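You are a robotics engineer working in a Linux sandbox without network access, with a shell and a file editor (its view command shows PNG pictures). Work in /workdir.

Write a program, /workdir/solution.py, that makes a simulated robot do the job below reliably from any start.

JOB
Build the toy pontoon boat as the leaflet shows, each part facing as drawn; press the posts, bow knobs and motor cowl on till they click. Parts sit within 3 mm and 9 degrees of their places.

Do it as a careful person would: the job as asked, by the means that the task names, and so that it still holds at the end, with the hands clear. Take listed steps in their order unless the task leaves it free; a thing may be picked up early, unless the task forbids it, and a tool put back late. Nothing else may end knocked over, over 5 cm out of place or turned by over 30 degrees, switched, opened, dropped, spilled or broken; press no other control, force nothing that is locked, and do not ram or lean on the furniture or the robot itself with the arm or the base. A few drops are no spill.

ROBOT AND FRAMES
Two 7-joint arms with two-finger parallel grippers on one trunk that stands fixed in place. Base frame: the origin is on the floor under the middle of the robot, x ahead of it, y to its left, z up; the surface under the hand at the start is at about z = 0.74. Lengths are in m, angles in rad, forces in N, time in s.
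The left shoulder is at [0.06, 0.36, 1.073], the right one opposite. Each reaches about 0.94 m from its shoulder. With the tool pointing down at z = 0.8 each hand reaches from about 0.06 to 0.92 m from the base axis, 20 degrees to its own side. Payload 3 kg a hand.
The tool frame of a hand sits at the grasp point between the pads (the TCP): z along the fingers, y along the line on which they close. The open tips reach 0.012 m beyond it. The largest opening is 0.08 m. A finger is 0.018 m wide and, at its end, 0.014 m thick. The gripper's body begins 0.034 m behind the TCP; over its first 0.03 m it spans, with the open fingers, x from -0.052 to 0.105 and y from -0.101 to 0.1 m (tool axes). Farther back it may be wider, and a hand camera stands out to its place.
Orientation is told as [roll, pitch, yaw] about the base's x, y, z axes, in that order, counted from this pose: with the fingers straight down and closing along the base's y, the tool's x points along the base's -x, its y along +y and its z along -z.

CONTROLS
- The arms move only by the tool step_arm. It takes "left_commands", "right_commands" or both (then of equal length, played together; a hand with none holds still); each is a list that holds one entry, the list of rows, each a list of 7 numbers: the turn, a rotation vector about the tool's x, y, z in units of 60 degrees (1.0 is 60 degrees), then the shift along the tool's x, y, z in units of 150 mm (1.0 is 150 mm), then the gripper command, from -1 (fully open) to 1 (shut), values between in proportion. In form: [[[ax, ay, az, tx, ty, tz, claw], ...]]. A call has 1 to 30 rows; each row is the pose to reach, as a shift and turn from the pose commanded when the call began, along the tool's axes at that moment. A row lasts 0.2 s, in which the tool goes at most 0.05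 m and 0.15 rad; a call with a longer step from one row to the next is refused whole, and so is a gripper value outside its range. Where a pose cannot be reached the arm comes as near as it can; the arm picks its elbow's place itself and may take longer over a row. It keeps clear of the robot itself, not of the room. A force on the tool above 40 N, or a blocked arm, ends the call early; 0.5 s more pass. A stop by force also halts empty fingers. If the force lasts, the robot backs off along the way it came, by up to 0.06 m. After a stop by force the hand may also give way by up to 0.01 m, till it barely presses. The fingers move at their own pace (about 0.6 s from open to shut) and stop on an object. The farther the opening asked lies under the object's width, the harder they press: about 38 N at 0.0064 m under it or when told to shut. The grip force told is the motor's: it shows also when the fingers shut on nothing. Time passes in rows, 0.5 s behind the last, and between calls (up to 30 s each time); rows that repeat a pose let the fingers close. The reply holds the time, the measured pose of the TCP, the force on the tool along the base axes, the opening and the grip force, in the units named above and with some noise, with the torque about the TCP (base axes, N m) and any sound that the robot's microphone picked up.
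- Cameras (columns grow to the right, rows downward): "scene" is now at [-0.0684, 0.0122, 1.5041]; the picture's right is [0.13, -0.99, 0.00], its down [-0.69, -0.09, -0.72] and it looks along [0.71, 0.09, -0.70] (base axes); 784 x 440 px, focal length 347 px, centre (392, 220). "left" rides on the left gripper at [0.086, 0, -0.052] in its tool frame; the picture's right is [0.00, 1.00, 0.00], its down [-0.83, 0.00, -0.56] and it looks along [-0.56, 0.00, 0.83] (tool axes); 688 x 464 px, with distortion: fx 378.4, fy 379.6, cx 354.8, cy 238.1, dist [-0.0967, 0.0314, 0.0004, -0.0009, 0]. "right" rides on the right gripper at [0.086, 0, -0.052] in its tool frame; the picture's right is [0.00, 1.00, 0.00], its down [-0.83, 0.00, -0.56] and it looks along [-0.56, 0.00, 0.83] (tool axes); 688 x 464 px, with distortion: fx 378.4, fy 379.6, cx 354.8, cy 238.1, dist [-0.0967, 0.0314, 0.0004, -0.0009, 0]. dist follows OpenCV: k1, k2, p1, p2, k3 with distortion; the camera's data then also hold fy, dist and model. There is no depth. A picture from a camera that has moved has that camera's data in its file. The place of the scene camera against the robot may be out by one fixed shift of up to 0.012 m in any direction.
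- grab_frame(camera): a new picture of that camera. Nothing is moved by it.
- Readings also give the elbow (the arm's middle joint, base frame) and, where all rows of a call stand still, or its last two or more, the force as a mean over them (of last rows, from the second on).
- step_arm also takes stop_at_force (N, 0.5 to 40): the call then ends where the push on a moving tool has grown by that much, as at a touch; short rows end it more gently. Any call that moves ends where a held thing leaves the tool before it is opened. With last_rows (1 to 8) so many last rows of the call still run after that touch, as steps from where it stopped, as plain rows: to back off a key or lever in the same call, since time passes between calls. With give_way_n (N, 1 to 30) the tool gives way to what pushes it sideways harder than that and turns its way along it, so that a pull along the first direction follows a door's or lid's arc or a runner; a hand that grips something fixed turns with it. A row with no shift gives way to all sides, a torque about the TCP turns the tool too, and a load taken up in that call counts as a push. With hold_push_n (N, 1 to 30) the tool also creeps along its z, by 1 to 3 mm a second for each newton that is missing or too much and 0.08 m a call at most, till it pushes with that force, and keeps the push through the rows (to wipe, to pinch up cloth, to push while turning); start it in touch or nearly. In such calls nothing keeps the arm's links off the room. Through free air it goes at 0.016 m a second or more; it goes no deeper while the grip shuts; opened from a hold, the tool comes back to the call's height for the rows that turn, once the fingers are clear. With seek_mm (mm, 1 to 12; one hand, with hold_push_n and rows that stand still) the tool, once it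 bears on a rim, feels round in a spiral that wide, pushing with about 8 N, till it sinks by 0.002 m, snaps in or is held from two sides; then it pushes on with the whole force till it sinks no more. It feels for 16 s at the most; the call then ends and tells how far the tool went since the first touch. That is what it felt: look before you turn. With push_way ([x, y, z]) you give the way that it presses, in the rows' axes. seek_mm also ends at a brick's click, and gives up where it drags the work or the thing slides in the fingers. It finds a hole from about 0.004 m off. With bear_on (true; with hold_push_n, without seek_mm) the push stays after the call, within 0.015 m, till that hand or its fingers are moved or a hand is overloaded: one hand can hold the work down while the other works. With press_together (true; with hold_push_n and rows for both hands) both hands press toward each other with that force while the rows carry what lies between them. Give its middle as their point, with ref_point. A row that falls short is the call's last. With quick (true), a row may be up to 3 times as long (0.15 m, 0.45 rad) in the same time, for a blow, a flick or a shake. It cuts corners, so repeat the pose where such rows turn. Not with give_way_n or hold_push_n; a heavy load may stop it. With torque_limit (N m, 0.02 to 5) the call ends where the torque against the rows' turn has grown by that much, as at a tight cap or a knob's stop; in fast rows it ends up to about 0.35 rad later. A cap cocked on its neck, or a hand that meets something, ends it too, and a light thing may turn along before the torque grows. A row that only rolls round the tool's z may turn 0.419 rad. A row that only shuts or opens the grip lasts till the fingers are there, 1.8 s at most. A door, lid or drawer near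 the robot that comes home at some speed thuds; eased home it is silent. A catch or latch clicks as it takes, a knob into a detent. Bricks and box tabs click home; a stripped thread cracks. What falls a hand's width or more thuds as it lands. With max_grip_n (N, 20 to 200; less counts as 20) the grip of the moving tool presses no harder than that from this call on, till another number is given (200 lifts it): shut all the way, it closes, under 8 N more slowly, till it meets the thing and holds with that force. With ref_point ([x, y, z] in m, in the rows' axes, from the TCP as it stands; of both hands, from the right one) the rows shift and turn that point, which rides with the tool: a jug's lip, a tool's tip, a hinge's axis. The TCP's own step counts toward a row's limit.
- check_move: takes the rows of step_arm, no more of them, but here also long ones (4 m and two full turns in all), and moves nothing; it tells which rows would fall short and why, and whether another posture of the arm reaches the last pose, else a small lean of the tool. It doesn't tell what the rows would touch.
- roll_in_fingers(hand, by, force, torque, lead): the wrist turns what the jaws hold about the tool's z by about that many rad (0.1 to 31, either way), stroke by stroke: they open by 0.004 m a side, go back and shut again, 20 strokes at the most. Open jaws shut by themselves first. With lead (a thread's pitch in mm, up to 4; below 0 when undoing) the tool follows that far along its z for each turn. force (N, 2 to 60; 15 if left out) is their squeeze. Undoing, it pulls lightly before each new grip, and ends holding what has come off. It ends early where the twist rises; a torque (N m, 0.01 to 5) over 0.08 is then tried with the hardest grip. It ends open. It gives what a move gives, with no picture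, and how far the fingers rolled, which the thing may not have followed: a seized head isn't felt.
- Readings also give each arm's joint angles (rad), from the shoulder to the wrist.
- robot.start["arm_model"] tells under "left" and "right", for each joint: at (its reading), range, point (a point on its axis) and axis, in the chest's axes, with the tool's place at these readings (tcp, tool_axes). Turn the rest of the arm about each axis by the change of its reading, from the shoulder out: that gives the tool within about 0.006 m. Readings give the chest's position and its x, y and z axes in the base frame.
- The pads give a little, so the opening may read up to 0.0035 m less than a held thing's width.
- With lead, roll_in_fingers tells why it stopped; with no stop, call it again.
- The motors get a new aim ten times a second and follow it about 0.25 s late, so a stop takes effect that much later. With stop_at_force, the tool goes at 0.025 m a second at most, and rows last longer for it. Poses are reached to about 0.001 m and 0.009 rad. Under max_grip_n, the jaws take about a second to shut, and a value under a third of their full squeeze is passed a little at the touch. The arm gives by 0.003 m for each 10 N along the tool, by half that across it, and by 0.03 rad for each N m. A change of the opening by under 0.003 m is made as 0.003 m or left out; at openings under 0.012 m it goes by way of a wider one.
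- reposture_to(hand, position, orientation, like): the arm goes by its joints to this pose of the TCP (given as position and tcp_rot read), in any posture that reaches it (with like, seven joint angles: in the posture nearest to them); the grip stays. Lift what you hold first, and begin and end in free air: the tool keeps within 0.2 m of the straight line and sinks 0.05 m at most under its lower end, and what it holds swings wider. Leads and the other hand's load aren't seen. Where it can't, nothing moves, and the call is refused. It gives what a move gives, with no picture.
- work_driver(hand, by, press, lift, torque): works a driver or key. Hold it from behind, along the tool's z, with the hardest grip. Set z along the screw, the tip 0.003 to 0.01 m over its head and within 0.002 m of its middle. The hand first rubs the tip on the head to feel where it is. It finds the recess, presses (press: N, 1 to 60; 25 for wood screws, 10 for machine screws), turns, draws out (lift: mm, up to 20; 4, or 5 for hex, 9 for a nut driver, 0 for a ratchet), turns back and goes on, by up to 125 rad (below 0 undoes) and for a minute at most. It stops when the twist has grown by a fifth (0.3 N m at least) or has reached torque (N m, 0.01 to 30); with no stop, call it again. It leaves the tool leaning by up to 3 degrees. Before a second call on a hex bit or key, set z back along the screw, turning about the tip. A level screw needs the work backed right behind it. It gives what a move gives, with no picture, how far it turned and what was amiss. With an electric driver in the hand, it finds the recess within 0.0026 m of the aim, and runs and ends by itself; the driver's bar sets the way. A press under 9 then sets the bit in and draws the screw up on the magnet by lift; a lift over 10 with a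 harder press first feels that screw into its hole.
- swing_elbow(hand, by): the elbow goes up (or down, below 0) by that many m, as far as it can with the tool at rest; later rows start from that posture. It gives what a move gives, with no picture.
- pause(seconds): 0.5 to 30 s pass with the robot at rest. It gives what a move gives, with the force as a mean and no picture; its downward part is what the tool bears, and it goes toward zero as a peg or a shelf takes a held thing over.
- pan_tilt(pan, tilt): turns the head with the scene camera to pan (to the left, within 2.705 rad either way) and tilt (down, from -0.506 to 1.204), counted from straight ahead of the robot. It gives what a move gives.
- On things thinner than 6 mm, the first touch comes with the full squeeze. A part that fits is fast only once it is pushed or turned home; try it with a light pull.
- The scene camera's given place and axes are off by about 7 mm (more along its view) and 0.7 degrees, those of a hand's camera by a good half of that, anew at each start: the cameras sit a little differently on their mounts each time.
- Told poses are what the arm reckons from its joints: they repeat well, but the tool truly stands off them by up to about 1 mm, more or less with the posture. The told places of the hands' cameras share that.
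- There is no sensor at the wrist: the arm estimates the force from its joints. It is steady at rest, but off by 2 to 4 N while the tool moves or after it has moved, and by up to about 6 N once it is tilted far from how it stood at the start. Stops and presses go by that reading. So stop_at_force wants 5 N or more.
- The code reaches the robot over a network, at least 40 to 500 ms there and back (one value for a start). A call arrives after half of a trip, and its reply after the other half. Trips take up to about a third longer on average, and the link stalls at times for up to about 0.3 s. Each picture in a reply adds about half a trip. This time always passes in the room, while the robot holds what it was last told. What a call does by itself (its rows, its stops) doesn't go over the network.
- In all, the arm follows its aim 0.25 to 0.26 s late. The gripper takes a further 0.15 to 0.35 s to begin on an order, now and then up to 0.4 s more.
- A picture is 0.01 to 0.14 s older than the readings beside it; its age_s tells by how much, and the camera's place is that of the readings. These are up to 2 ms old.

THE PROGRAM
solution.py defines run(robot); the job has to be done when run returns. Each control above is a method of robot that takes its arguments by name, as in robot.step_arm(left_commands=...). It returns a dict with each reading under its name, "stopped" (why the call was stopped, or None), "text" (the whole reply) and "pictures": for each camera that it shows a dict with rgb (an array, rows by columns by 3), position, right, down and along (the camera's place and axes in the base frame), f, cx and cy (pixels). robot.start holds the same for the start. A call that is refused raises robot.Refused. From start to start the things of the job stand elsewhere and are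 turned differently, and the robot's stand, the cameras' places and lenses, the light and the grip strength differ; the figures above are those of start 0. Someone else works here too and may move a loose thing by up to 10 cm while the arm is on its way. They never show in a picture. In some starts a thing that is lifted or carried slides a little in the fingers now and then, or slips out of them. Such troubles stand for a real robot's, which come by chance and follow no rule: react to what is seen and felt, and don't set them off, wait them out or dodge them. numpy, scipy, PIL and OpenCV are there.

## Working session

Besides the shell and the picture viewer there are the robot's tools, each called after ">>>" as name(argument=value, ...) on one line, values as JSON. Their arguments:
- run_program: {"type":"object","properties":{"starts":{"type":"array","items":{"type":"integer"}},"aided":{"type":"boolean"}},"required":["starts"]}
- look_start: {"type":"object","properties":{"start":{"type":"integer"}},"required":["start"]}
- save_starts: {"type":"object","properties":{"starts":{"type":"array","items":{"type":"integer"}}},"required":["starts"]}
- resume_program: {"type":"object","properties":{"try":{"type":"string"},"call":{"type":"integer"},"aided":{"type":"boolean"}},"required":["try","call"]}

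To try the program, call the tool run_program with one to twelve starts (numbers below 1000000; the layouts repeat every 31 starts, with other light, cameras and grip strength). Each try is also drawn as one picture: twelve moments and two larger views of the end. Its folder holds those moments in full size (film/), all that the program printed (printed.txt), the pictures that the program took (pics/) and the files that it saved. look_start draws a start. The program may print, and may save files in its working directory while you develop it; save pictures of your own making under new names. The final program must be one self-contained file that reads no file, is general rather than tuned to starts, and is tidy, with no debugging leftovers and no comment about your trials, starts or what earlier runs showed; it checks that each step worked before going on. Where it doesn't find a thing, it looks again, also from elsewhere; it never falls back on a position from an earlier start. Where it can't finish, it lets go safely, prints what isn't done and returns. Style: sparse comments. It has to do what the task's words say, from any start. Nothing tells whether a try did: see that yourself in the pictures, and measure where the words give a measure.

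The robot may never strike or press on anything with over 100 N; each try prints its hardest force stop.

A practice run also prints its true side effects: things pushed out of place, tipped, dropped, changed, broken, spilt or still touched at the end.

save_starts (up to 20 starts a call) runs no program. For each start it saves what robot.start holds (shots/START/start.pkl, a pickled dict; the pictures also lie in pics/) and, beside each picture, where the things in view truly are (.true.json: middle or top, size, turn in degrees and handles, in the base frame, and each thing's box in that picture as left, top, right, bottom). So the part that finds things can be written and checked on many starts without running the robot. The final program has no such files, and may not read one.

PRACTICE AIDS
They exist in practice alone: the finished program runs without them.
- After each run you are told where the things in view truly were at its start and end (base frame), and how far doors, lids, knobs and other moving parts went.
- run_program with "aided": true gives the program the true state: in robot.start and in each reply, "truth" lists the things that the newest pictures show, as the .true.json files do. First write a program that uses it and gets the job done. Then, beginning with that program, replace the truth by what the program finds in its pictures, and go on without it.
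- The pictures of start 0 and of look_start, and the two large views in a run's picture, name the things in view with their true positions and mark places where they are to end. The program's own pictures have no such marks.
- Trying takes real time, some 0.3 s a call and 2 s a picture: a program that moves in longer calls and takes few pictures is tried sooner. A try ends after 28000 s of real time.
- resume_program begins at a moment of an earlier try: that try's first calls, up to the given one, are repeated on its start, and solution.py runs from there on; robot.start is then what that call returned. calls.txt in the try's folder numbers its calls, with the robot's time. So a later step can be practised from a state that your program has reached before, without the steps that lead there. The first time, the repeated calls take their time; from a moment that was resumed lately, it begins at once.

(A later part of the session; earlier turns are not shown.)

```bash
cd /workdir && cat src/40_arm.py src/50_world.py
```

```text
# ---------------------------------------------------------------- the arms

DOWN = np.diag([-1.0, 1.0, -1.0, 1.0])
WIDE = 0.08


class Trouble(Exception):
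    """A step didn't work."""


def tool_pose(place, yaw=0, lean=(0, 0, 0)):
    return turned(pose(place, yaw * Z) @ DOWN, lean)


def lean_of(T, upright=-Z):
    """The turn that takes `upright` to the z axis of T."""
    return unit(np.cross(upright, T[:3, 2])) * np.arccos(np.clip(upright @ T[:3, 2], -1, 1))


def backed(tool, by):
    return tool @ pose(-by * Z)


def hand_boxes(opening):
    """Boxes (low and high corner, in the tool's frame) around the fingers and around the rest of the hand."""
    half = 500 * opening
    finger = np.array([[(-9, half, -9), (9, half + 15, 12)], [(-11, half, -17), (11, half + 21, -9)],
                       [(-11, half + 6, -34), (11, half + 28, -17)]])
    body = [[(-32, -102, -108), (32, 102, -34)], [(-52, -20, -80), (-28, 20, -40)], [(28, -25, -90), (112, 25, -47)],
            [(-50, -50, -160), (50, 50, -108)], [(-145, -145, -270), (145, 145, -150)]]
    return np.sort(np.vstack([finger, finger * (1, -1, 1)]), axis=1) / 1000, np.array(body) / 1000


class Arm:
    def __init__(self, robot, side):
        self.robot, self.side, self.camera = robot, side, Camera()
        model = robot.start["arm_model"][side]
        self.shoulder = np.add(robot.start["chest position"], model["point"][1])
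        self.wrist_range = np.sort(-np.sign(np.dot(model["axis"][6], model["tool_axes"][2])) * np.array(model["range"][6]))
        self.reply, self.offset = robot.start, np.zeros(3)
        self.pose, self.opening = self.measured(), WIDE
        self.held = self.grip = None

    def take(self, thing, grip):
        """Shuts the fingers; True if the thing is between them."""
        self.set_opening(0)
        if -0.005 < self.read("width") - grip.width < 0.002:
            self.held, self.grip = thing, grip._replace(width=float(self.read("width")))
        return bool(self.held)

    def follow(self):
        """Moves the held thing along with the hand, as long as the fingers feel it."""
        thing = self.held
        if thing:
            thing.pose = self.pose @ inverse(self.grip.pose)
            if self.read("width") < min(0.003, self.grip.width / 2):
                self.held, thing.lost, thing.fallen = None, True, True
                raise Trouble(f"the {thing.kind.name} has slipped out")

    def read(self, name):
        return np.array(self.reply[f"{self.side}_{name}"])

    def measured(self):
        turn = Rotation.from_euler("xyz", self.read("tcp_rot")).as_rotvec()
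        return pose(self.read("position") + self.offset, turn) @ DOWN

    def posture(self, tool):
        """The tool's yaw as the wrist can take it, its lean, and what is left of the wrist's range."""
        lean, (low, high) = lean_of(tool), self.wrist_range
        out = backed(tool, 0.207)[:3, 3] - self.shoulder
        middle = np.arctan2(out[1], out[0]) + (low + high) / 2
        twist = wrap(yaw_of(turned(tool, -lean) @ DOWN) - middle)
        return middle + twist, lean, (high - low) / 2 - abs(twist)

    def spare(self, tool):
        """How much farther than this pose the arm could stretch."""
        out = backed(tool, 0.207)[:3, 3] - self.shoulder
        along = out @ tool[:3, 2]
        return 0.719 - np.hypot(along, np.linalg.norm(out - along * tool[:3, 2]) - 0.088)

    def strain(self, tool):
        """0 where the arm takes this pose at ease, infinite where it can't."""
        _, lean, twist = self.posture(tool)
        spare, twist = self.spare(tool), twist - 0.3 * np.linalg.norm(lean)
        if spare < 0.005 or twist < 0.15:
            return np.inf
        return max(0, 1 - spare / 0.03) + 0.5 * max(0, 1 - twist / 0.6)

    def way(self, *stops, step=0.04):
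        """Poses one row apart, through the stops."""
        poses = []
        for start, goal in zip(stops, stops[1:]):
            (yaw0, lean0, _), (yaw1, lean1, _) = self.posture(start), self.posture(goal)
            turn = abs(yaw1 - yaw0) + np.linalg.norm(lean1 - lean0)
            count = int(np.ceil(max(np.linalg.norm(goal[:3, 3] - start[:3, 3]) / step, turn / 0.13) - 1e-6))
            poses += [tool_pose(start[:3, 3] * (1 - t) + goal[:3, 3] * t, yaw0 * (1 - t) + yaw1 * t,
                                lean0 * (1 - t) + lean1 * t) for t in np.arange(1, count + 1) / max(count, 1)]
        return poses

    def play(self, poses, **options):
        """Moves through the poses; False if it was stopped."""
        for first in range(0, len(poses), 23):
            batch = poses[first:first + 23]
            steps = [inverse(self.pose) @ goal for goal in batch]
            rows = [[*(turn_of(step) / (60 * DEG)).tolist(), *(step[:3, 3] / 0.15).tolist(),
                     float(1 - 2 * self.opening / WIDE)] for step in steps]
            self.reply = self.robot.step_arm(**{f"{self.side}_commands": [rows]}, **options)
            halted = self.reply["stopped"] or "commanded pose is now" in self.reply["text"]
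            self.pose = self.measured() if halted else batch[-1]
            self.follow()
            if halted:
                return False
        return True

    def glide(self, *goals, step=0.03, **options):
        return self.play(self.way(self.pose, *goals, step=step) or [self.pose], **options)

    def set_opening(self, opening):
        self.opening = min(opening, WIDE)
        self.play([self.pose])

    def view(self):
        picture = self.robot.grab_frame(camera=self.side)["pictures"][self.side]
        view = View(picture, self.camera, float(self.read("width")))
        self.pose, self.offset = view.tool, view.tool[:3, 3] - self.read("position")
        self.follow()
        return view


# ---------------------------------------------------------------- what stands where

CELL = 0.005
CELLS = np.stack(np.meshgrid(np.arange(0.4, 1.15, CELL), np.arange(-0.65, 1.0, CELL), LEVEL, indexing="ij"), -1)[:, :, 0]


def gap(boxes, frame, points, most=0.02):
    """The least distance from the points to boxes that ride on `frame`, up to `most`."""
    points = apply(inverse(frame), points)
    points = points[((points > boxes.min((0, 1)) - most) & (points < boxes.max((0, 1)) + most)).all(1)]
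    for low, high in boxes:
        near = points[(points[:, 2] > low[2] - most) & (points[:, 2] < high[2] + most)]
        if len(near):
            most = min(most, np.sqrt((np.maximum(np.maximum(low - near, near - high), 0) ** 2).sum(1).min()))
    return most


def height(boxes, frame):
    """How far boxes that ride on `frame` are above the table."""
    return frame[2, 3] + (boxes * frame[2, :3]).min(1).sum(1).min() - LEVEL


def cloud(things, near=None):
    points = np.vstack([np.zeros((0, 3))] + [
        apply(thing.pose, np.vstack([thing.kind.skin[0], thing.kind.corners[::2]])) for thing in things])
    return points if near is None else points[np.linalg.norm(points[:, :2] - near[:2], axis=1) < 0.25]


class World:
    def __init__(self):
        self.leaflet = Thing(LEAFLET)
        self.boat = Stack("hull", [(HULL, np.eye(4))])
        self.rack = Stack("post rack", [(RACK, np.eye(4))] + [(POST, seat) for seat in RACK_SEATS], np.pi)
        self.things = [self.leaflet, self.boat, self.rack] + [Thing(kind) for kind in (
            CANOPY, RED_PLANK, GREEN_PLANK, MIDDLE_PLANK, BENCH, BENCH, BENCH, TABLE, CHAIR, COOLER, CONSOLE,
            OUTBOARD, COWL, RED_KNOB, GREEN_KNOB)]
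        self.bare = np.zeros(CELLS.shape[:2], bool)

    def known(self, *but):
        return [thing for thing in self.things if thing.pose is not None and thing not in but]

    def confirm(self, view, thing):
        """Refines a thing's pose, if the view shows it about where it was."""
        scene, before = self.known(thing), thing.pose
        fit([view], thing, scene, view.camera.freedom)
        verdict = Verdict(view, thing, scene)
        if not verdict.good:
            thing.pose = before
        return verdict.good

    def seek(self, view, thing, within, shown=0.5, toppled=False):
        """Searches a view for a thing, around where it was."""
        near = (0.78, 0.15) if thing.pose is None else thing.middle
        rests = [rest for rest, _ in thing.kind.rests] if toppled or thing.fallen else [np.eye(4)]
        place = search(view, thing.kind, [shifted(rest, LEVEL * Z) for rest in rests], self.known(thing),
                       near, within, shown)
        if place is not None:
            thing.pose, thing.stand, thing.lost = place, None, False
        return place is not None

    def sight(self, view, thing):
        """Locates a thing closely, and brings its neighbours up to date."""
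        self.update(view, thing)
        if thing.stand is not None:
            thing.pose = self.rack.pose @ thing.stand
        if thing.fallen and self.seek(view, thing, 0.02):
            return
        place, verdict = best_of(view, thing.kind, [thing.pose], self.known(thing), margin=7)
        if verdict.good:
            thing.pose = place
        else:
            thing.lost = not self.seek(view, thing, 0.13)

    def take_in(self, view):
        """Finds what a survey view shows, and learns the camera's mount from it."""
        if self.leaflet.pose is None:
            self.leaflet.pose = search_leaflet(view)
        seen = []
        for thing in self.things[1:]:
            if thing.pose is None:
                found = self.seek(view, thing, 0.65, 0.7)
            else:
                found = Verdict(view, thing, self.known(thing)).shown > 0.3 and (
                    self.confirm(view, thing) or self.seek(view, thing, 0.02))
            if found:
                seen.append(thing)
        traces = [Trace(view, thing, self.known(thing), 0.001) for thing in seen]
        for trace in traces:
            trace.weight = trace.trust(1)
        view.camera.calibrate(traces)
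        self.bare |= view.read(view.unexplained([]), 0, CELLS) > 0.7

    def update(self, view, *but):
        """Follows the things around the hand that have been moved."""
        for thing in self.known(self.leaflet, *but):
            if np.linalg.norm((thing.middle - view.tool[:3, 3])[:2]) < 0.16 + thing.kind.radius:
                verdict = Verdict(view, thing, self.known(thing))
                if not (verdict.good or verdict.enough and self.confirm(view, thing) or self.seek(view, thing, 0.12)):
                    thing.lost |= verdict.enough and verdict.colour < 0.4

    def spots(self, kind, yaws, others):
        """Places (x, y, yaw) on the table for a thing of this kind, and the room that is left around it there."""
        count, labels, stats, _ = cv2.connectedComponentsWithStats(
            cv2.morphologyEx(self.bare.astype(np.uint8), cv2.MORPH_OPEN, np.ones((3, 3))))
        top = np.argwhere(labels == 1 + stats[1:, cv2.CC_STAT_AREA].argmax())
        table = cv2.fillConvexPoly(np.zeros(self.bare.shape, np.uint8), cv2.convexHull(top[:, ::-1].astype(np.int32)), 1)
        free = np.ones_like(table)
        points = cloud(others)
        cells = np.clip(((points[points[:, 2] < LEVEL + 0.15] - CELLS[0, 0]) / CELL).round().astype(int)[:, :2],
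                        0, np.array(free.shape) - 1)
        free[tuple(cells.T)] = 0
        room = np.minimum(cv2.distanceTransform(cv2.erode(free, np.ones((2, 2))), cv2.DIST_L2, 5),
                          4 * cv2.distanceTransform(table, cv2.DIST_L2, 5)) * CELL
        found = []
        for yaw in yaws:
            outline = (apply(pose(turn=yaw * Z), kind.corners)[:, 1::-1] / CELL).round().astype(np.int32)
            half = np.abs(outline).max()
            foot = cv2.fillConvexPoly(np.zeros((2 * half + 1,) * 2, np.uint8), cv2.convexHull(outline + half), 1)
            left = cv2.erode(room, foot, borderValue=0)
            found.append(np.column_stack([CELLS[left > 0][:, :2], np.full((left > 0).sum(), yaw), left[left > 0]]))
        return np.vstack(found)
```

```bash
cd /workdir && cat src/55_plan.py
```

```text
# ---------------------------------------------------------------- the leaflet's steps, and how the parts are held

Grip = namedtuple("Grip", "pose width cost")
Hold = namedtuple("Hold", "place yaw width cost slides rise", defaults=(0, (), 0))
Plan = namedtuple("Plan", "cost arm grip opening goal")
NO_PLAN = Plan(np.inf, None, None, None, None)


class Step:
    """A part's seat on the boat: x runs to the bow, y to port.

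    The pins meet the part `entry` above its seat, and it is let go of `drop` above it.
    """

    def __init__(self, kind, x, y, z, carrier, yaw=0, entry=9, drop=0, clicks=False):
        self.kind, self.carrier, self.entry, self.drop, self.clicks = kind, carrier, entry / 1000, drop / 1000, clicks
        self.seat = pose(np.array([x, y, z]) / 1000, yaw * DEG * Z)


DECK = 46.8
STEPS = [
    Step(MIDDLE_PLANK, 0, 0, 38, HULL),
    Step(RED_PLANK, 0, 50, 38, HULL, entry=18, drop=7), Step(GREEN_PLANK, 0, -50, 38, HULL, entry=18, drop=7),
    Step(COOLER, -80, 0, DECK, MIDDLE_PLANK), Step(TABLE, 58, 0, DECK, MIDDLE_PLANK),
    Step(BENCH, -60, 52, DECK, RED_PLANK), Step(BENCH, 58, 52, DECK, RED_PLANK),
    Step(BENCH, 58, -52, DECK, GREEN_PLANK, yaw=180),
    Step(CHAIR, -79, -48, DECK, GREEN_PLANK), Step(CONSOLE, -34, -48, DECK, GREEN_PLANK),
    Step(OUTBOARD, -163, 0, 12, HULL),
    Step(GREEN_KNOB, 113, -58, DECK, HULL, clicks=True), Step(RED_KNOB, 113, 58, DECK, HULL, clicks=True),
    Step(COWL, -163, 0, 59, OUTBOARD, clicks=True),
    *[Step(POST, x, y, DECK, HULL, clicks=True) for x in BEAMS[:2] for y in both(58)],
    Step(CANOPY, -60, 0, DECK + 75.3, POST)]

# The TCP's place, the tool's yaw (None for any), the width there, and how far the hand may slide and rise.
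BY_EDGES = Hold((0, 0, 15), 0, 49, slides=(15, 30, 50))
HOLDS = {
    HULL: [Hold((-7, 0, 38), 90, 18, slides=(12,))],
    MIDDLE_PLANK: [BY_EDGES, Hold((-80, 0, 22), 90, 7.8, 1.8)],
    RED_PLANK: [BY_EDGES, Hold((38, 2, 22), 90, 6, 2.2)],
    GREEN_PLANK: [BY_EDGES, Hold((-34, 2, 22), 90, 7.8, 1.8)],
    COOLER: [Hold((0, 0, 19), 0, 23, 0, (9,), 6), Hold((0, 0, 19), 90, 33, 0.1, (6,), 6)],
    TABLE: [Hold((0, 0, 28), None, 32, rise=5)],
    BENCH: [Hold((0, 12.5, 31), 0, 9, 0, (15,)), Hold((0, 0, 16), 0, 34, 0.5), Hold((0, 0, 15), 90, 66, 0.8, (9,))],
    CHAIR: [Hold((-3, 0, 17), 0, 26), Hold((-8.5, 0, 35), 90, 7, 0.6, (6,))],
    CONSOLE: [Hold((0, 0, 25), 0, 32, 0, (5,), 6), Hold((-1.5, 0, 27), 90, 25, 1, (7,), 5)],
    OUTBOARD: [Hold((0, 0, 43), None, 30, rise=5)],
    COWL: [Hold((0, 0, 14.5), None, 30.8, rise=4)],
    RED_KNOB: [Hold((0, 0, 14), None, 14.8, rise=3)], GREEN_KNOB: [Hold((0, 0, 14), None, 14.8, rise=3)],
    POST: [Hold((0, 0, 65), None, 13.2)],
    CANOPY: [Hold((0, 0, 20), 0, 24)]}


def grips(thing, up, most_lean):
    """The ways to hold a thing from above, as poses of the tool; both they and `up` are in the thing's frame."""
    found, floor = [], (thing.kind.corners @ up).min()
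    for hold in HOLDS[thing.base]:
        point = np.array(hold.place) / 1000
        for yaw in np.arange(0, 360, 15) if hold.yaw is None else (hold.yaw, hold.yaw + 180):
            closing = pose(turn=yaw * DEG * Z)[:3, 1]
            if abs(closing @ up) > 0.2:
                continue
            frame, ahead = pose(point), unit(np.cross(up, closing))
            frame[:3, :3] = np.column_stack([ahead, closing, np.cross(ahead, closing)])
            for lean, slide, rise in itertools.product(np.arange(-most_lean, most_lean + 1, 10) * DEG,
                                                       [0, *hold.slides, *np.negative(hold.slides)], {0, hold.rise}):
                lift = max(0, 1000 * (floor - point @ up) + 14) + 12 * np.cos(lean) + 9 * abs(np.sin(lean)) - 12
                cost = hold.cost + 2 * abs(lean) + 0.003 * abs(slide) / thing.kind.radius + rise / 15
                found.append(Grip(frame @ pose((slide * X - (lift + rise) * Z) / 1000, lean * Y), hold.width / 1000, cost))
    return found


def stances(thing):
    """Poses, with their costs, in which to let go of a thing so that it comes to stand, or nearer to that."""
    if thing.upright:
        return [(np.eye(4), 0)]
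    return [(thing.kind.grounded(turned(rest, tilt * axis)), 3 * (1 - rest[2, 2]) + 4 * tilt)
            for rest, tipping in thing.kind.rests if rest[2, 2] > thing.pose[2, 2] + 0.3 or rest[2, 2] > 0.99
            for tilt in np.arange(0, 0.7 * tipping, 5 * DEG) for axis in ((X, -X, Y, -Y) if tilt else (X,))]


def access(arm, thing, place, grip, points):
    """The cost of having the hand about a thing that rests at `place`, and the opening to use there."""
    tool = place @ grip.pose
    fingers, body = hand_boxes(grip.width)
    if abs(tool[2, 1]) > 0.2 or tool[2, 2] > -0.5 or height(body, tool) < 0.004 or height(fingers, tool) < 0.0005:
        return np.inf, None
    cost = max(arm.strain(tool), arm.strain(shifted(tool, 0.09 * Z)))
    if cost == np.inf:
        return cost, None
    ups = [shifted(tool, up * Z) for up in (0, 0.02, 0.045, 0.08)]
    room = min(height(body, tool), gap(body, grip.pose, thing.kind.corners), *(gap(body, up, points) for up in ups))
    if room < 0.004:
        return np.inf, None
    points = points[points[:, 2] > LEVEL + height(fingers, tool) - 0.0005]
    opening = min(WIDE, grip.width + np.clip(min(gap(fingers, up, points) for up in ups), 0.004, 0.016))
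    slack = min((opening - grip.width) / 2, *(gap(hand_boxes(opening)[0], up, points) for up in ups))
    if slack < 0.0015:
        return np.inf, None
    return cost + max(0, 1 - room / 0.015) + 3 * max(0, 1 - slack / 0.006) ** 2, opening


def ways_to_take(arms, thing, place, others, most_lean=50):
    """Plans, as yet without a goal, to pick up a thing that stands at `place`; the cheapest first."""
    points, ways = cloud(others, place[:3, 3]), []
    for arm, grip in itertools.product(arms, grips(thing, place[2, :3], most_lean)):
        cost, opening = access(arm, thing, place, grip, points)
        if cost < np.inf:
            ways.append(Plan(grip.cost + cost, arm, grip, opening, None))
    return sorted(ways, key=lambda way: way.cost)


def likeness_of(way):
    """What tells ways of taking a round thing apart."""
    return way.arm.side, *way.grip.pose[2].round(4)


def plan_move(ways, thing, goals, others, onward=lambda goal: 0):
    """The cheapest of the ways that leads to one of the goals. These come in the order of their own costs."""
    best = NO_PLAN
    if not thing.kind.period and thing.upright:
        alike = itertools.groupby(sorted(ways, key=likeness_of), likeness_of)
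        ways = sorted((next(group) for _, group in alike), key=lambda way: way.cost)
    for goal, extra in goals:
        if not ways or ways[0].cost + extra > best.cost - 0.05:
            break
        points, found = cloud(others, goal[:3, 3]), best
        for way in ways:
            if way.cost + extra < found.cost:
                cost = way.cost + extra + access(way.arm, thing, goal, way.grip, points)[0]
                if cost < found.cost - 0.05:
                    found = way._replace(cost=cost, goal=goal)
        if found is not best:
            best = min(best, found._replace(cost=found.cost + onward(goal)), key=lambda plan: plan.cost)
    return best
```

```bash
cd /workdir && cat src/60_job.py
```

```text
def reach_left(arm, spots, points=np.zeros((1, 3))):
    """How far an upright hand could reach beyond the farthest of a thing's points, with the thing at each spot."""
    turns = Rotation.from_rotvec(spots[:, 2:3] * Z).as_matrix()[:, :2]
    places = spots[:, None, :2] + np.einsum("nij,kj->nki", turns, points)
    return 0.8 - np.linalg.norm(places - arm.shoulder[:2], axis=2).max(1)


def choice(spots, costs, step=0.025, count=100):
    """The cheapest spots that differ from each other, as poses with their costs."""
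    order = np.argsort(costs)
    _, firsts = np.unique(np.column_stack([spots[order, :2] // step, spots[order, 2]]), axis=0, return_index=True)
    return [(pose((*spots[i, :2], LEVEL), spots[i, 2] * Z), costs[i]) for i in order[np.sort(firsts)[:count]]]


# ---------------------------------------------------------------- handling things

SURVEY = {  # place of the TCP, yaw and forward lean in degrees
    "left": [((0.62, 0.15, 1.06), 0, 22), ((0.60, 0.52, 1.04), 0, -5), ((0.64, 0.62, 1.02), 80, 0),
             *[((0.68, 0.30, 0.91), yaw, 0) for yaw in (80, -5, -90, -175)]],
    "right": [((0.64, -0.12, 1.04), 0, 22), ((0.60, -0.16, 1.0), 0, -12),
              *[((0.72, -0.17, 0.91), yaw, 0) for yaw in (-70, 15, 100, 185)]]}
HOVER = 0.09
CRUISE = 0.065
SNUG = (0.001, 0.001, 0, 0.005, 0.01, 0.02)
LOOSE = (0.005, 0.001, 0.005, 0.01, 0.2, 0.05)


class Hands:
    def __init__(self, robot):
        self.world = World()
        self.left, self.right = self.arms = Arm(robot, "left"), Arm(robot, "right")
        self.active = None

    def route(self, arm, goal):
        """The lowest way to a pose on which the hand and its load keep clear of all things."""
        points, boxes = cloud(self.world.known(arm.held)), [(np.vstack(hand_boxes(arm.opening)), np.eye(4))]
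        if arm.held:
            boxes.append((np.array([[arm.held.kind.low, arm.held.kind.high]]), inverse(arm.grip.pose)))

        def room(tool):
            return min(min(gap(part, tool @ seat, points), height(part, tool @ seat)) for part, seat in boxes)
        need, ends = min(room(arm.pose), room(goal)) - 0.002, (arm.pose, goal)
        lowest = max(end[2, 3] + CRUISE - height(part, end @ seat) for end in ends for part, seat in boxes)
        for top, back in itertools.product(np.arange(max(lowest, min(arm.pose[2, 3], goal[2, 3])), 1.15, 0.02), (0, 0.08)):
            stops = [arm.pose, *(shifted(end, (-back, 0, max(0, top - end[2, 3]))) for end in ends), goal]
            legs = [arm.way(a, b, step=0.03 if arm.held else 0.04) for a, b in zip(stops, stops[1:])]
            poses = [tool for leg in legs if leg for tool in leg + leg[-1:]]
            if all(arm.spare(tool) > 0 and room(tool) >= need for tool in poses):
                return poses
        raise Trouble("there is no free way for the arm")

    def travel(self, arm, goal):
        for _ in range(3):
            if arm.play(self.route(arm, goal)):
                return
        raise Trouble("the arm is held up")

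    def park(self, arm):
        self.travel(arm, tool_pose((0.5, 0.6 * np.sign(arm.shoulder[1]), 1.03)))

    def use(self, arm):
        """Leaves the table to one arm."""
        if arm is not self.active:
            self.active = None
            self.park(self.right if arm is self.left else self.left)
            self.active = arm

    def look_from(self, arm, place, yaw, lean=0):
        """A view from this pose, or from the nearest one on the way to the shoulder that the arm can take."""
        self.use(arm)
        tool = tool_pose(place, yaw * DEG, -lean * DEG * Y)
        while arm.spare(tool) < 0.02:
            tool = shifted(tool, 0.01 * unit((arm.shoulder - tool[:3, 3]) * (1, 1, 0)))
        while arm.strain(tool) == np.inf:
            tool = turned(tool, 0.2 * Z)
        if not arm.held:
            arm.opening = WIDE
        self.travel(arm, tool)
        return arm.view()

    def survey(self):
        for arm in self.arms:
            for lookout in SURVEY[arm.side]:
                self.world.take_in(self.look_from(arm, *lookout))
            arm.camera.calibrated = True

    def hunt(self, thing):
        """Looks for a thing around where it was, then all over the table; False if it is nowhere."""
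        lookouts = [(arm, lookout, 0.65) for arm in self.arms for lookout in SURVEY[arm.side][:3]]
        if thing.pose is not None:
            nearest = min(self.arms, key=lambda arm: np.linalg.norm(arm.shoulder - thing.middle))
            above = (*thing.middle[:2], LEVEL + 0.15 + thing.kind.radius)
            lookouts = [(nearest, (above, yaw), 0.22) for yaw in (0, 100, 180, -100)] + sorted(
                lookouts, key=lambda entry: entry[0] is not nearest)
        for arm, lookout, within in lookouts:
            view = self.look_from(arm, *lookout)
            self.world.update(view, thing, arm.held)
            if self.world.seek(view, thing, within) or not thing.fallen and self.world.seek(view, thing, within, toppled=True):
                thing.fallen |= not thing.upright
                return True
        thing.lost = False
        return False

    def find(self, *needed):
        """Hunts for the things that have gone from their places."""
        for thing in self.world.things:
            if (thing.lost or thing.pose is None and thing in needed) and not self.hunt(thing) and thing in needed:
                thing.lost = True
                raise Trouble(f"the {thing.kind.name} is nowhere to be seen")

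    def pick(self, thing, plan):
        """Lifts a thing as planned; False if things have turned out otherwise."""
        world, arm, grip, planned = self.world, plan.arm, plan.grip, thing.pose
        self.use(arm)
        arm.opening = plan.opening
        self.travel(arm, shifted(planned @ grip.pose, HOVER * Z))
        for above in (0.035, 0):
            world.sight(arm.view(), thing)
            cost, opening = access(arm, thing, thing.pose, grip, cloud(world.known(thing), thing.middle))
            if any(other.lost for other in world.things) or cost == np.inf or any(np.greater(apart(planned, thing.pose), (0.01, 0.2))):
                break
            arm.opening, tool = opening, thing.pose @ grip.pose
            arm.glide(shifted(tool, Z * (arm.pose[2, 3] - tool[2, 3])))
            if not arm.glide(shifted(tool, above * Z), step=0.02 if above else 0.005, stop_at_force=12):
                break
        else:
            if arm.take(thing, grip):
                thing.stand = None
                arm.glide(shifted(arm.pose, 0.015 * Z), step=0.005)
                return True
            arm.set_opening(opening)
        arm.glide(shifted(arm.pose, Z * max(0, (planned @ grip.pose)[2, 3] + HOVER - arm.pose[2, 3])))
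        return False

    def look_held(self, arm):
        """A view in which the held thing's place in the fingers has been measured."""
        view, thing = arm.view(), arm.held
        scene, expected = self.world.known(thing), thing.pose
        fit([view], thing, scene, SNUG, frame=view.tool)
        if not Verdict(view, thing, scene).good or any(np.greater(apart(expected, thing.pose), (0.002, 0.04))):
            tried = []
            for x, z, pitch in itertools.product((0, -0.006, 0.006), (0, -0.005, 0.006), (0, -0.25, 0.25)):
                thing.pose = view.tool @ pose((x, 0, z), pitch * Y) @ inverse(arm.grip.pose)
                fit([view], thing, scene, LOOSE, frame=view.tool)
                tried.append((Verdict(view, thing, scene), thing.pose))
            verdict, thing.pose = max(tried, key=lambda entry: entry[0].score)
            if not verdict.good:
                thing.pose, thing.fallen = expected, True
                raise Trouble(f"the {thing.kind.name} has shifted in the fingers")
        arm.grip = arm.grip._replace(pose=inverse(thing.pose) @ view.tool)
        return view

    def release(self, arm, by=0.008):
        arm.held = None
        arm.set_opening(float(arm.read("width")) + by)
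        arm.glide(shifted(arm.pose, 0.01 * Z), step=0.005)
        arm.glide(shifted(arm.pose, 0.06 * Z))

    def set_down(self, arm, goal):
        world, thing = self.world, arm.held
        self.travel(arm, shifted(goal @ arm.grip.pose, CRUISE * Z))
        world.update(self.look_held(arm), thing)
        points, tool = cloud(world.known(thing), goal[:3, 3]), goal @ arm.grip.pose
        if gap(np.array([[thing.kind.low, thing.kind.high]]), goal, points) < 0.002 or \
                access(arm, thing, goal, arm.grip, points)[0] == np.inf:
            raise Trouble(f"there is no room for the {thing.kind.name}")
        arm.glide(shifted(tool, CRUISE * Z))
        arm.glide(shifted(tool, -0.001 * Z), step=0.005, stop_at_force=8)
        self.release(arm, 0.008 if goal[2, 2] > 0.999 else 0.014)
        rest = max((rest for rest, _ in thing.kind.rests), key=lambda rest: rest[2, :3] @ goal[2, :3])
        thing.pose = pose((*goal[:2, 3], LEVEL), yaw_of(goal @ inverse(rest)) * Z) @ rest

    def open_spots(self, thing, arm, away_from=()):
        """Goals for a thing within easy reach of an arm, with room around them and not far from where it is."""
        spots = self.world.spots(thing.kind, np.arange(0, 360, 30) * DEG, [*self.world.known(thing), *away_from])
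        costs = 6 - 3 * np.minimum(np.minimum(spots[:, 3], 0.09) / 0.05, reach_left(arm, spots) / 0.03)
        costs += 3 * np.linalg.norm(spots[:, :2] - thing.middle[:2], axis=1)
        for other in away_from:
            costs += 50 * np.maximum(0, 0.2 - np.linalg.norm(spots[:, :2] - other.middle[:2], axis=1))
        goals = [(goal @ stance, cost + extra) for goal, cost in choice(spots, costs) for stance, extra in stances(thing)]
        return sorted(goals, key=lambda goal: goal[1])

    def move(self, thing, goals, **options):
        """Sets a thing down on one of the goals that `goals` gives for an arm; False if there is no way to."""
        for _ in range(5):
            self.find(thing)
            others = self.world.known(thing)
            plans = [plan_move(ways, thing, goals(arm), others, **options) for arm in self.arms
                     if (ways := ways_to_take([arm], thing, thing.pose, others))]
            plan = min([NO_PLAN, *plans], key=lambda plan: plan.cost)
            if plan is NO_PLAN:
                return False
            if self.pick(thing, plan):
                self.set_down(plan.arm, plan.goal)
                return True
        raise Trouble(f"the {thing.kind.name} can't be picked up")

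    def set_aside(self, thing, away_from=()):
        """Stands a thing on an open spot, or else one that is in its way."""
        world = self.world
        if self.move(thing, lambda arm: self.open_spots(thing, arm, away_from)):
            return
        fixed = [other for other in (world.leaflet, world.rack, world.boat, *away_from) if other in world.known(thing)]
        loose = [other for other in world.known(thing, *fixed) if np.linalg.norm(other.middle - thing.middle) < 0.3]
        clouds, options = [cloud([other]) for other in loose], []
        for way in ways_to_take(self.arms, thing, thing.pose, fixed)[:60]:
            blockers = [other for other, points in zip(loose, clouds)
                        if access(way.arm, thing, thing.pose, way.grip, points)[0] == np.inf]
            if blockers:
                options.append((way.cost + 2 * len(blockers), blockers))
        if not options:
            raise Trouble(f"there is no way to move the {thing.kind.name}")
        blockers = min(options, key=lambda option: option[0])[1]
        self.set_aside(min(blockers, key=lambda other: other.middle[0]), (*away_from, thing))

    def let_go(self):
        """Lowers whatever is held onto an open spot, also if its place in the fingers is in doubt."""
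        for arm in self.arms:
            thing = arm.held
            if thing:
                way = Plan(0, arm, arm.grip, None, None)
                plan = plan_move([way], thing, self.open_spots(thing, arm), self.world.known(thing))
                if plan is not NO_PLAN:
                    self.travel(arm, shifted(plan.goal @ arm.grip.pose, CRUISE * Z))
                fingers, _ = hand_boxes(arm.grip.width)
                arm.glide(shifted(arm.pose, (0.001 - height(fingers, arm.pose)) * Z), step=0.005, stop_at_force=7)
                self.release(arm, 0.014)
                thing.lost = True


# ---------------------------------------------------------------- the job

HOPS = np.array([(0, 0, 0), (1.3, 0, 0), (-1.3, 0, 0), (0, 1.1, 0), (0, -1.1, 0), (2.6, 0, 0), (-2.6, 0, 0)]) / 1000


class Job(Hands):
    def __init__(self, robot):
        super().__init__(robot)
        self.todo = list(STEPS)

    def yards(self, *ignored):
        """Goals for the hull at which the left arm reaches every seat."""
        world = self.world
        spots = world.spots(HULL, np.arange(0, 360, 5) * DEG, world.known(world.boat, *ignored))
        reach = reach_left(self.left, spots, np.array([step.seat[:3, 3] for step in STEPS]))
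        return choice(spots, 4 - 3 * np.minimum(spots[:, 3] / 0.04, reach / 0.025) - 5 * np.minimum(reach, 0.06), 0.01)

    def make_yard(self):
        """Brings the hull within the left arm's reach, after clearing a place for it."""
        world = self.world
        self.find(*world.things)
        loose = world.known(world.leaflet, world.rack, world.boat)
        for movable in ([], [thing for thing in loose if thing.kind is CANOPY], loose):
            yards = self.yards(*movable)
            if yards and yards[0][1] < 2.7:
                break
        yard = Thing(HULL, yards[0][0])
        for thing in movable:
            while gap(np.array([[HULL.low, HULL.high]]), yard.pose, cloud([thing]), 0.03) < 0.025:
                self.set_aside(thing, [yard])
        if not self.move(world.boat, lambda arm: self.yards()):
            raise Trouble("there is no way to move the hull")

    def seats(self, step):
        """The poses in which a part may be let go of on the boat."""
        return [(self.world.boat.pose @ shifted(step.seat, step.drop * Z) @ pose(turn=spin * Z), 0)
                for spin in np.arange(0, 6.28, step.kind.period or 30 * DEG)]

    def mounting(self, thing, place, step):
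        """The plan to mount a thing that stands at `place`; its cost leaves out what the seat asks in any case."""
        others, seats = self.world.known(thing), self.seats(step)
        for lean in range(0, 50, 10):
            at_seat = ways_to_take([self.left], thing, seats[0][0], others, lean)
            if at_seat:
                plan = plan_move(ways_to_take([self.left], thing, place, others, lean + 10), thing, seats, others)
                return plan._replace(cost=max(0, plan.cost - at_seat[0].cost))
        raise Trouble(f"the seat of the {thing.kind.name} is out of reach")

    def stage(self, thing, step):
        """Puts a thing on a free spot from which it can be mounted, or does something that leads there."""
        def goals(arm):
            spots = self.world.spots(thing.kind, np.arange(0, 360, 30) * DEG, self.world.known(thing))
            reach = np.minimum(reach_left(self.left, spots), reach_left(arm, spots) + 0.05)
            return choice(spots, 6 - 3 * np.minimum(np.minimum(spots[:, 3], 0.09) / 0.05, reach / 0.02))

        def onward(goal):
            cost = self.mounting(thing, goal, step).cost
            return cost if cost < 2 else np.inf
        if not (thing.upright and self.move(thing, goals, onward=onward)):
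            self.set_aside(thing)

    def fetch(self, step):
        """Picks up the part for a step with the left hand, and gives the plan to mount it."""
        world = self.world
        if step.kind is POST and not any(thing.kind is POST for thing in world.things):
            *rest, (_, stand) = world.rack.pieces
            world.rack.arrange(rest)
            world.things.append(Thing(POST, world.rack.pose @ stand))
            world.things[-1].stand = stand
        thing = min((thing for thing in world.known() if thing.kind is step.kind),
                    key=lambda thing: np.linalg.norm(thing.middle - self.left.shoulder))
        for _ in range(10):
            self.find(thing, world.boat)
            plan = self.mounting(thing, thing.pose, step) if thing.upright else NO_PLAN
            if plan.cost > 2.5:
                self.stage(thing, step)
            elif self.pick(thing, plan):
                return plan
        raise Trouble(f"the {step.kind.name} can't be picked up")

    def seat_in(self, view, step):
        """Where a view shows the seat of a step, going by the pieces that carry it."""
        world, boat = self.world, self.world.boat
        if not (world.confirm(view, boat) or world.seek(view, boat, 0.13, 0.2)):
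            boat.lost = True
            raise Trouble("the boat is not in sight")
        carrier = Stack("carrier", [piece for piece in boat.pieces if piece[0] is step.carrier])
        carrier.pose = boat.pose
        scene = world.known(boat) + [piece for piece in boat.members() if piece.kind is not step.carrier]
        fit([view], carrier, scene, (0.0005, 0.0005, 0, 0, 0, 0.003), (0.0015, 0.001))
        return carrier.pose @ step.seat

    def line_up(self, step, spin):
        """Brings the held part just above its pins; gives the tool's pose at which it is to be let go of."""
        arm, seat = self.left, self.world.boat.pose @ step.seat
        for above in (0.03, 0.003):
            for _ in range(4):
                tool = shifted(seat @ spin @ arm.grip.pose, step.drop * Z)
                hover = shifted(tool, (step.entry - step.drop + above) * Z)
                if np.linalg.norm((hover - arm.pose)[:2, 3]) > 0.01:
                    self.travel(arm, hover)
                else:
                    arm.glide(shifted(hover, Z * max(0, (arm.pose - hover)[2, 3])), hover, step=0.01)
                seat = self.seat_in(self.look_held(arm), step)
                aim = shifted(seat @ spin @ arm.grip.pose, step.drop * Z)
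                if all(np.less(apart(tool, aim), (0.004, 0.06))):
                    break
        return aim

    def insert(self, step, spin):
        """Lowers the held part onto its pins, trying a little aside if it comes to stand on them."""
        arm = self.left
        for hop in HOPS:
            tool = self.line_up(step, spin)
            tool = shifted(tool, (tool[:3, :3] @ hop) * (1, 1, 0))
            arm.glide(shifted(tool, Z * (arm.pose - tool)[2, 3]))
            arm.glide(shifted(tool, -0.004 * Z), step=0.001, stop_at_force=10)
            log("   down to %.1f" % (1e3 * (arm.measured()[2, 3] - tool[2, 3])), arm.read("ft_force"))
            if (arm.measured() - tool)[2, 3] < (0.0065 if step.clicks else 0.004):
                break
        else:
            raise Trouble(f"the {step.kind.name} doesn't go onto its pins")
        if step.clicks:
            arm.glide(shifted(tool, -0.014 * Z), step=0.001, stop_at_force=28)
            log("   pressed to %.1f" % (1e3 * (arm.measured()[2, 3] - tool[2, 3])), arm.read("ft_force"))

    def mount(self, step):
        plan = self.fetch(step)
        world, arm, thing = self.world, plan.arm, plan.arm.held
        self.insert(step, pose(turn=yaw_of(inverse(world.boat.pose @ step.seat) @ plan.goal) * Z))
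        self.release(arm)
        thing.pose = world.boat.pose @ step.seat
        self.check(arm, step, thing)
        world.things.remove(thing)
        world.boat.arrange(world.boat.pieces + [(step.kind, step.seat)])
        self.todo.remove(step)

    def check(self, arm, step, thing):
        view = arm.view()
        seat = thing.pose = self.seat_in(view, step)
        scene = self.world.known(thing)
        fit([view], thing, scene, (0.0005, 0.0005, 0.01, 0.02, 0.02, 0.1))
        verdict = Verdict(view, thing, scene)
        off = inverse(seat) @ thing.pose
        log("   check", off[:3, 3] * 1e3, turn_of(off) / DEG, _vs(verdict))

    def insist(self, action, *arguments):
        """Does something, starting it afresh a few times if it goes wrong."""
        for tries_left in reversed(range(6)):
            try:
                self.let_go()
                return action(*arguments)
            except Trouble as trouble:
                log("TROUBLE", trouble)
                if not tries_left:
                    raise

    def build(self):
        self.insist(self.survey)
        self.insist(self.make_yard)
        while self.todo:
            self.insist(self.mount, self.todo[0])
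        self.park(self.left)


def run(robot):
    job = Job(robot)
    try:
        job.build()
    except Trouble as trouble:
        print("not done:", trouble)
```

```bash
cd /workdir && cat build.sh dev/hooks.py dev/lib.py dev/show.py dev/edit.py dev/t_plan.py; ls runs; ls runs/014_start0 | head -30
```

```text
#!/bin/bash
# build.sh [extra files]  -> solution.py
cd /workdir; cat src/*.py "$@" > solution.py; python3 -m py_compile solution.py


# ---- dev hooks
import pickle, time as _time, traceback
np.set_printoptions(precision=2, suppress=True, linewidth=200)
_n, _calls, _log = [0], [0], open('log.txt', 'w')
def log(*a):
    print('[%d]' % _calls[0], *a, file=_log, flush=True)
def _vs(v): return 'sh%.2f c%.2f p%.2f e%.2f f%.2f' % (v.shown, v.colour, v.worst_paint, v.edges, v.fringe) + ('' if v.good else ' BAD')
class _Robot:
    def __init__(s, r): s.r, s.start = r, r.start
    def __getattr__(s, name):
        def call(**kw):
            _calls[0] += 1
            out = getattr(s.r, name)(**kw); s.last = out
            extra = [l for l in out['text'].split('\n') if (':' not in l[:24] or 'sound' in l or 'heard' in l) and 'joints allow' not in l and not l.startswith('stopped')]
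            if name != 'grab_frame' and (extra or out['stopped']): log('   ', name, (out['stopped'] or '')[:70], extra)
            return out
        return call
def _state(job):
    w = job.world
    return dict(things=[(t.base.name, t.pose, [(k.name, s) for k, s in t.pieces] if isinstance(t, Stack) else None, t.stand, t.lost, t.fallen) for t in w.things], bare=np.packbits(w.bare),
                arms=[(a.camera.error, a.camera.calibrated, a.pose, a.opening, a.offset, a.grip and tuple(a.grip), w.things.index(a.held) if a.held else None) for a in job.arms], active=job.active and job.active.side, call=_calls[0])
def _restore(job, st):
    w = job.world; kinds = {k.name: k for k in globals().values() if isinstance(k, Kind)}; w.things = []
    for name, p, pieces, stand, *flags in st['things']:
        t = {'leaflet': w.leaflet, 'hull': w.boat, 'post rack': w.rack}.get(name) or Thing(kinds[name])
        t.pose = p; w.things.append(t)
        if pieces: t.arrange([(kinds[k], s) for k, s in pieces], t.kind.period if len(pieces) == len(t.pieces) else 2 * np.pi)
        t.stand = stand; t.lost, t.fallen = flags or (False, False)
    w.bare = np.unpackbits(st['bare'])[:w.bare.size].reshape(w.bare.shape) > 0
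    for a, (e, c, p, o, off, g, h) in zip(job.arms, st['arms']):
        a.camera.error, a.camera.calibrated, a.pose, a.opening, a.offset, a.grip, a.held = e, c, p, o, off, g if not isinstance(g, tuple) else Grip(*g), None if h is None else w.things[h]
        if a.side == st['active']: job.active = a
    _calls[0] = st['call']; job.todo = STEPS[len(w.boat.pieces) - 1:]
_job = [None]
def _wrap(cls, name, before=None, after=None):
    orig = getattr(cls, name)
    def f(self, *a, **k):
        if before: before(self, *a, **k)
        out = orig(self, *a, **k)
        if after: after(out, self, *a, **k)
        return out
    setattr(cls, name, f)
def _after_view(v, arm):
    _n[0] += 1; pic = dict(arm.robot.last['pictures'][arm.side]); pic['rgb'] = cv2.imencode('.png', pic['rgb'])[1]
    pickle.dump(dict(pic=pic, side=arm.side, width=float(arm.read('width')), state=_state(_job[0])), open('v%03d.pkl' % _n[0], 'wb'))
    log('view', _n[0], arm.side, (v.tool[:3, 3] * 1e3).round(1), 'q', arm.read('joint angles'), 'w %.1f' % (1e3 * arm.read('width')), 'cpu %.0f' % _time.process_time())
_wrap(Arm, 'view', after=_after_view)
_wrap(World, 'take_in', after=lambda o, w, v: log('   known', len(w.known()), 'traces', len(v.camera.traces), v.camera.error[:3, 3] * 1e3, turn_of(v.camera.error) / DEG))
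def _pl(job, thing, plan):
    lean = np.linalg.norm(lean_of(thing.pose @ plan.grip.pose)) / DEG
    log('pick', thing.kind.name, plan.arm.side, 'at', (thing.pose[:3, 3] * 1e3).round(), 'yaw %.0f' % (yaw_of(thing.pose) / DEG), 'cost %.2f lean %.0f open %.0f' % (plan.cost, lean, plan.opening * 1e3), 'grip', plan.grip.pose[:3, 3] * 1e3, 'to', (plan.goal[:3, 3] * 1e3).round(), '%.0f' % (yaw_of(plan.goal) / DEG))
_wrap(Job, 'pick', _pl, lambda o, job, thing, plan: log('   picked', o, 'w %.1f' % (1e3 * plan.arm.read('width')), plan.arm.read('ft_force')))
_g = [None]
def _bh(job, arm): _g[0] = arm.grip.pose
def _ah(v, job, arm):
    d = inverse(arm.grip.pose) @ _g[0]; vd = Verdict(v, arm.held, job.world.known(arm.held))
    log('   in hand moved', d[:3, 3] * 1e3, turn_of(d) / DEG, _vs(vd))
_wrap(Job, 'look_held', _bh, _ah)
def _at(seat, job, view, step):
    held = next((a.held for a in job.arms if a.held), None); vd = Verdict(view, job.world.boat, job.world.known(job.world.boat))
    log('   seat', seat[:3, 3] * 1e3, '%.2f' % (yaw_of(seat) / DEG), 'local', (seat - job.world.boat.pose @ step.seat)[:2, 3] * 1e3, _vs(vd))
_wrap(Job, 'seat_in', after=_at)
_wrap(Job, 'hunt', lambda job, t: log('HUNT', t.kind.name), lambda o, job, t: log('   hunted', o, t.pose is not None and (t.middle * 1e3).round(), t.pose is not None and t.pose[2, :3]))
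def _bm(job, step):
    i = next(i for i, s in enumerate(STEPS) if s is step); log('STEP', i, step.kind.name)
    pickle.dump(_state(job), open('s%02d.pkl' % i, 'wb'))
_wrap(Job, 'mount', _bm)
_wrap(Job, '__init__', after=lambda o, job, r: _job.__setitem__(0, job))
_run = run
def run(robot):
    try: _run(_Robot(robot))
    except Exception: log(traceback.format_exc()); print(traceback.format_exc()[-900:])
import pickle,glob,json,time,sys
for _f in sorted(glob.glob('/workdir/src/*.py')): exec(compile(open(_f).read(),_f,'exec'))
np.set_printoptions(precision=3,suppress=True,linewidth=200)
KN={'boat hull':HULL,'middle plank':MIDDLE_PLANK,'red edged plank':RED_PLANK,'green edged plank':GREEN_PLANK,'toy bench':BENCH,'helm console':CONSOLE,'helm chair':CHAIR,'toy table':TABLE,'toy cooler':COOLER,'toy outboard':OUTBOARD,'boat canopy':CANOPY,'motor cowl':COWL,'red bow knob':RED_KNOB,'green bow knob':GREEN_KNOB}
def overlay(view,scene,sc=2,fing=True):
    im=cv2.resize(np.clip(view.rgb*[112,135,112]-12,0,255).astype(np.uint8),None,fx=sc,fy=sc,interpolation=cv2.INTER_CUBIC)[:,:,::-1].copy()
    for t in scene:
        tr=Trace(view,t,[o for o in scene if o is not t],0.001)
        for u,w in zip(view.project(apply(t.pose,tr.points)),tr.weight): cv2.circle(im,tuple(int(a) for a in np.round((u+.5)*sc-.5)),1,(255,0,255) if w else (0,0,0),-1)
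    if fing:
        for s in view.fingers.kind.solids: cv2.polylines(im,[cv2.convexHull(((view.project(apply(view.tool,s.corners))+.5)*sc).astype(np.int32))],True,(0,255,255),1)
    return im[::-1,::-1].copy()
def truth(s): return json.load(open(f'/workdir/shots/{s%31}/pics/000_scene.true.json'))['things']
def loadview(f,cams):
    d=pickle.load(open(f,'rb')); return View(d['pic'],cams[d['side']],d['width']),d
def errs(w,s):
    out=[]
    for t in w.known():
        k=HULL if t is w.boat else t.kind; c=[a for a in truth(s) if KN[a['name']] is k]
        if c:
            a=min(c,key=lambda a:np.linalg.norm(t.pose[:2,3]-a['centre'][:2])); e=(t.pose[:2,3]-a['centre'][:2])*1e3; dy=wrap(yaw_of(t.pose)-a['yaw']*DEG,k.period)/DEG if k.period else 0
            out.append(f'{k.name[:9]} {e[0]:.1f},{e[1]:.1f},{dy:.0f}')
        else: out.append(f'{t.kind.name} {t.pose[:2,3]} {yaw_of(t.pose)/DEG:.0f}')
    return ' | '.join(out)
class FakeRobot:
    def __init__(s,n=0): s.start=pickle.load(open(f'/workdir/shots/{n}/start.pkl','rb'))
def loadworld(s):
    d=pickle.load(open(f'/workdir/tmp/world{s}.pkl','rb')); w=World(); w.bare=d['bare']
    for t,p in zip(w.things,d['poses']): t.pose=pose((*p[:2,3],LEVEL),yaw_of(p)*Z)
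    return w
def topview(w,extra=(),sc=600):
    im=np.full((int(.75*sc),int(1.65*sc),3),40,np.uint8); px=lambda P:np.column_stack([(1.0-P[:,1])*sc,(1.15-P[:,0])*sc]).astype(np.int32)
    im[cv2.resize(w.bare.astype(np.uint8)[::-1,::-1],im.shape[1::-1],interpolation=cv2.INTER_NEAREST)>0]=(70,90,70)
    for t in w.known():
        for s_,p in zip(t.kind.solids,t.kind.paints): cv2.fillConvexPoly(im,cv2.convexHull(px(apply(t.pose,s_.corners))),np.clip(COLOURS[p]*[112,135,112],0,255)[::-1].tolist())
    for k,T in extra: cv2.polylines(im,[cv2.convexHull(px(apply(T,k.corners)))],True,(255,0,255),1)
    for y in(.36,-.36): cv2.circle(im,tuple(px(np.array([[.06,y,0]]))[0].tolist()),int(.8*sc),(0,255,255),1)
    return im
_h=open('/workdir/dev/hooks.py').read(); _calls=[0]; exec(_h[_h.index('def _restore'):_h.index('_job = [None]')])
def load(run,n):
    d=pickle.load(open(glob.glob(f'/workdir/runs/{run:03d}_*/v{n:03d}.pkl')[0] if isinstance(run,int) else f'/workdir/runs/{run}/v{n:03d}.pkl','rb'))
    job=Job(FakeRobot(0)); _restore(job,d['state']); arm=job.left if d['side']=='left' else job.right
    pic=dict(d['pic']); pic['rgb']=cv2.imdecode(pic['rgb'],1); return job,arm,View(pic,arm.camera,d['width'])
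def vs(v): return 'sh%.2f c%.2f p%.2f e%.2f f%.2f s%.2f %s'%(v.shown,v.colour,v.worst_paint,v.edges,v.fringe,v.score,v.good)
def sheet(ims,cols=2):
    while len(ims)%cols: ims.append(np.zeros_like(ims[0]))
    cv2.imwrite('/workdir/tmp/m.png',np.vstack([np.hstack(ims[i:i+cols]) for i in range(0,len(ims),cols)]))
# show.py RUN scale n n n ... (negative n: no overlay)
exec(open('/workdir/dev/lib.py').read())
run=sys.argv[1]; run=int(run) if run.isdigit() else run; ims=[]
for n in map(int,sys.argv[3:]):
    job,arm,v=load(run,abs(n)); ims.append(overlay(v,job.world.known(job.world.leaflet) if n>0 else [],float(sys.argv[2]),n>0)); cv2.putText(ims[-1],str(abs(n)),(5,20),0,.7,(0,255,255),2)
sheet(ims,1 if len(ims)==1 else 2 if len(ims)<5 else 3)
def sub(path, *pairs):
    path='/workdir/'+path; s=open(path).read()
    for a,b in pairs:
        assert a in s, (path,a)
        s=s.replace(a,b)
    open(path,'w').write(s)
def between(path,a,b,new):
    path='/workdir/'+path; s=open(path).read(); i=s.index(a); k=s.index(b,i) if b else len(s)
    open(path,'w').write(s[:i]+new+s[k:])
exec(open('/workdir/dev/lib.py').read())
def fake(job,quiet=False):
    t0=time.time()
    def pick(thing,plan):
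        if not quiet: print(f'  {thing.kind.name:18s}',plan.arm.side,'cost %.2f lean %.0f>%.0f open %.0f'%(plan.cost,*[np.linalg.norm(lean_of(p@plan.grip.pose))/DEG for p in (thing.pose,plan.goal)],plan.opening*1e3),plan.grip.pose[:3,3]*1e3,'to',plan.goal[:2,3],round(yaw_of(plan.goal)/DEG),'tilt %.0f'%(np.arccos(min(1,plan.goal[2,2]))/DEG),'t%.0f'%(time.time()-t0),flush=True)
        job.moves+=1
        a=plan.arm; a.held,a.grip=thing,plan.grip; a.pose=shifted(thing.pose@a.grip.pose,.015*Z); job.route(a,shifted(plan.goal@a.grip.pose,.065*Z)); return True
    def set_down(arm,goal):
        thing=arm.held; arm.held=None; rest=max((rest for rest,_ in thing.kind.rests),key=lambda rest:rest[2,:3]@goal[2,:3]); thing.pose=pose((*goal[:2,3],LEVEL),yaw_of(goal@inverse(rest))*Z)@rest
    job.pick,job.set_down,job.moves=pick,set_down,0
def mount(job,st):
    w=job.world; p=job.fetch(st); w.things.remove(p.arm.held); p.arm.held=None; w.boat.arrange(w.boat.pieces+[(st.kind,st.seat)])
if sys.argv[0].endswith('t_plan.py'):
  for s in map(int,sys.argv[1:]):
    job=Job(FakeRobot(s)); job.world=w=loadworld(s); fake(job)
    try:
        job.make_yard()
        for st in STEPS: mount(job,st)
    except Trouble as e: print('TROUBLE',e)
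002_start1
003_start0
005_start0
006_start4
007_start7
008_start4
009_start6
010_start0
010_start3
010_start6
010_start9
011_start0
012_start0
013_start0
014_start0
calls.txt
film
film.png
log.txt
pics
printed.txt
s00.pkl
s01.pkl
s02.pkl
s03.pkl
s04.pkl
s05.pkl
s06.pkl
s07.pkl
s08.pkl
s09.pkl
s10.pkl
s11.pkl
s12.pkl
s13.pkl
s14.pkl
s15.pkl
s16.pkl
s17.pkl
s18.pkl
solution.py
v001.pkl
v002.pkl
v003.pkl
v004.pkl
```

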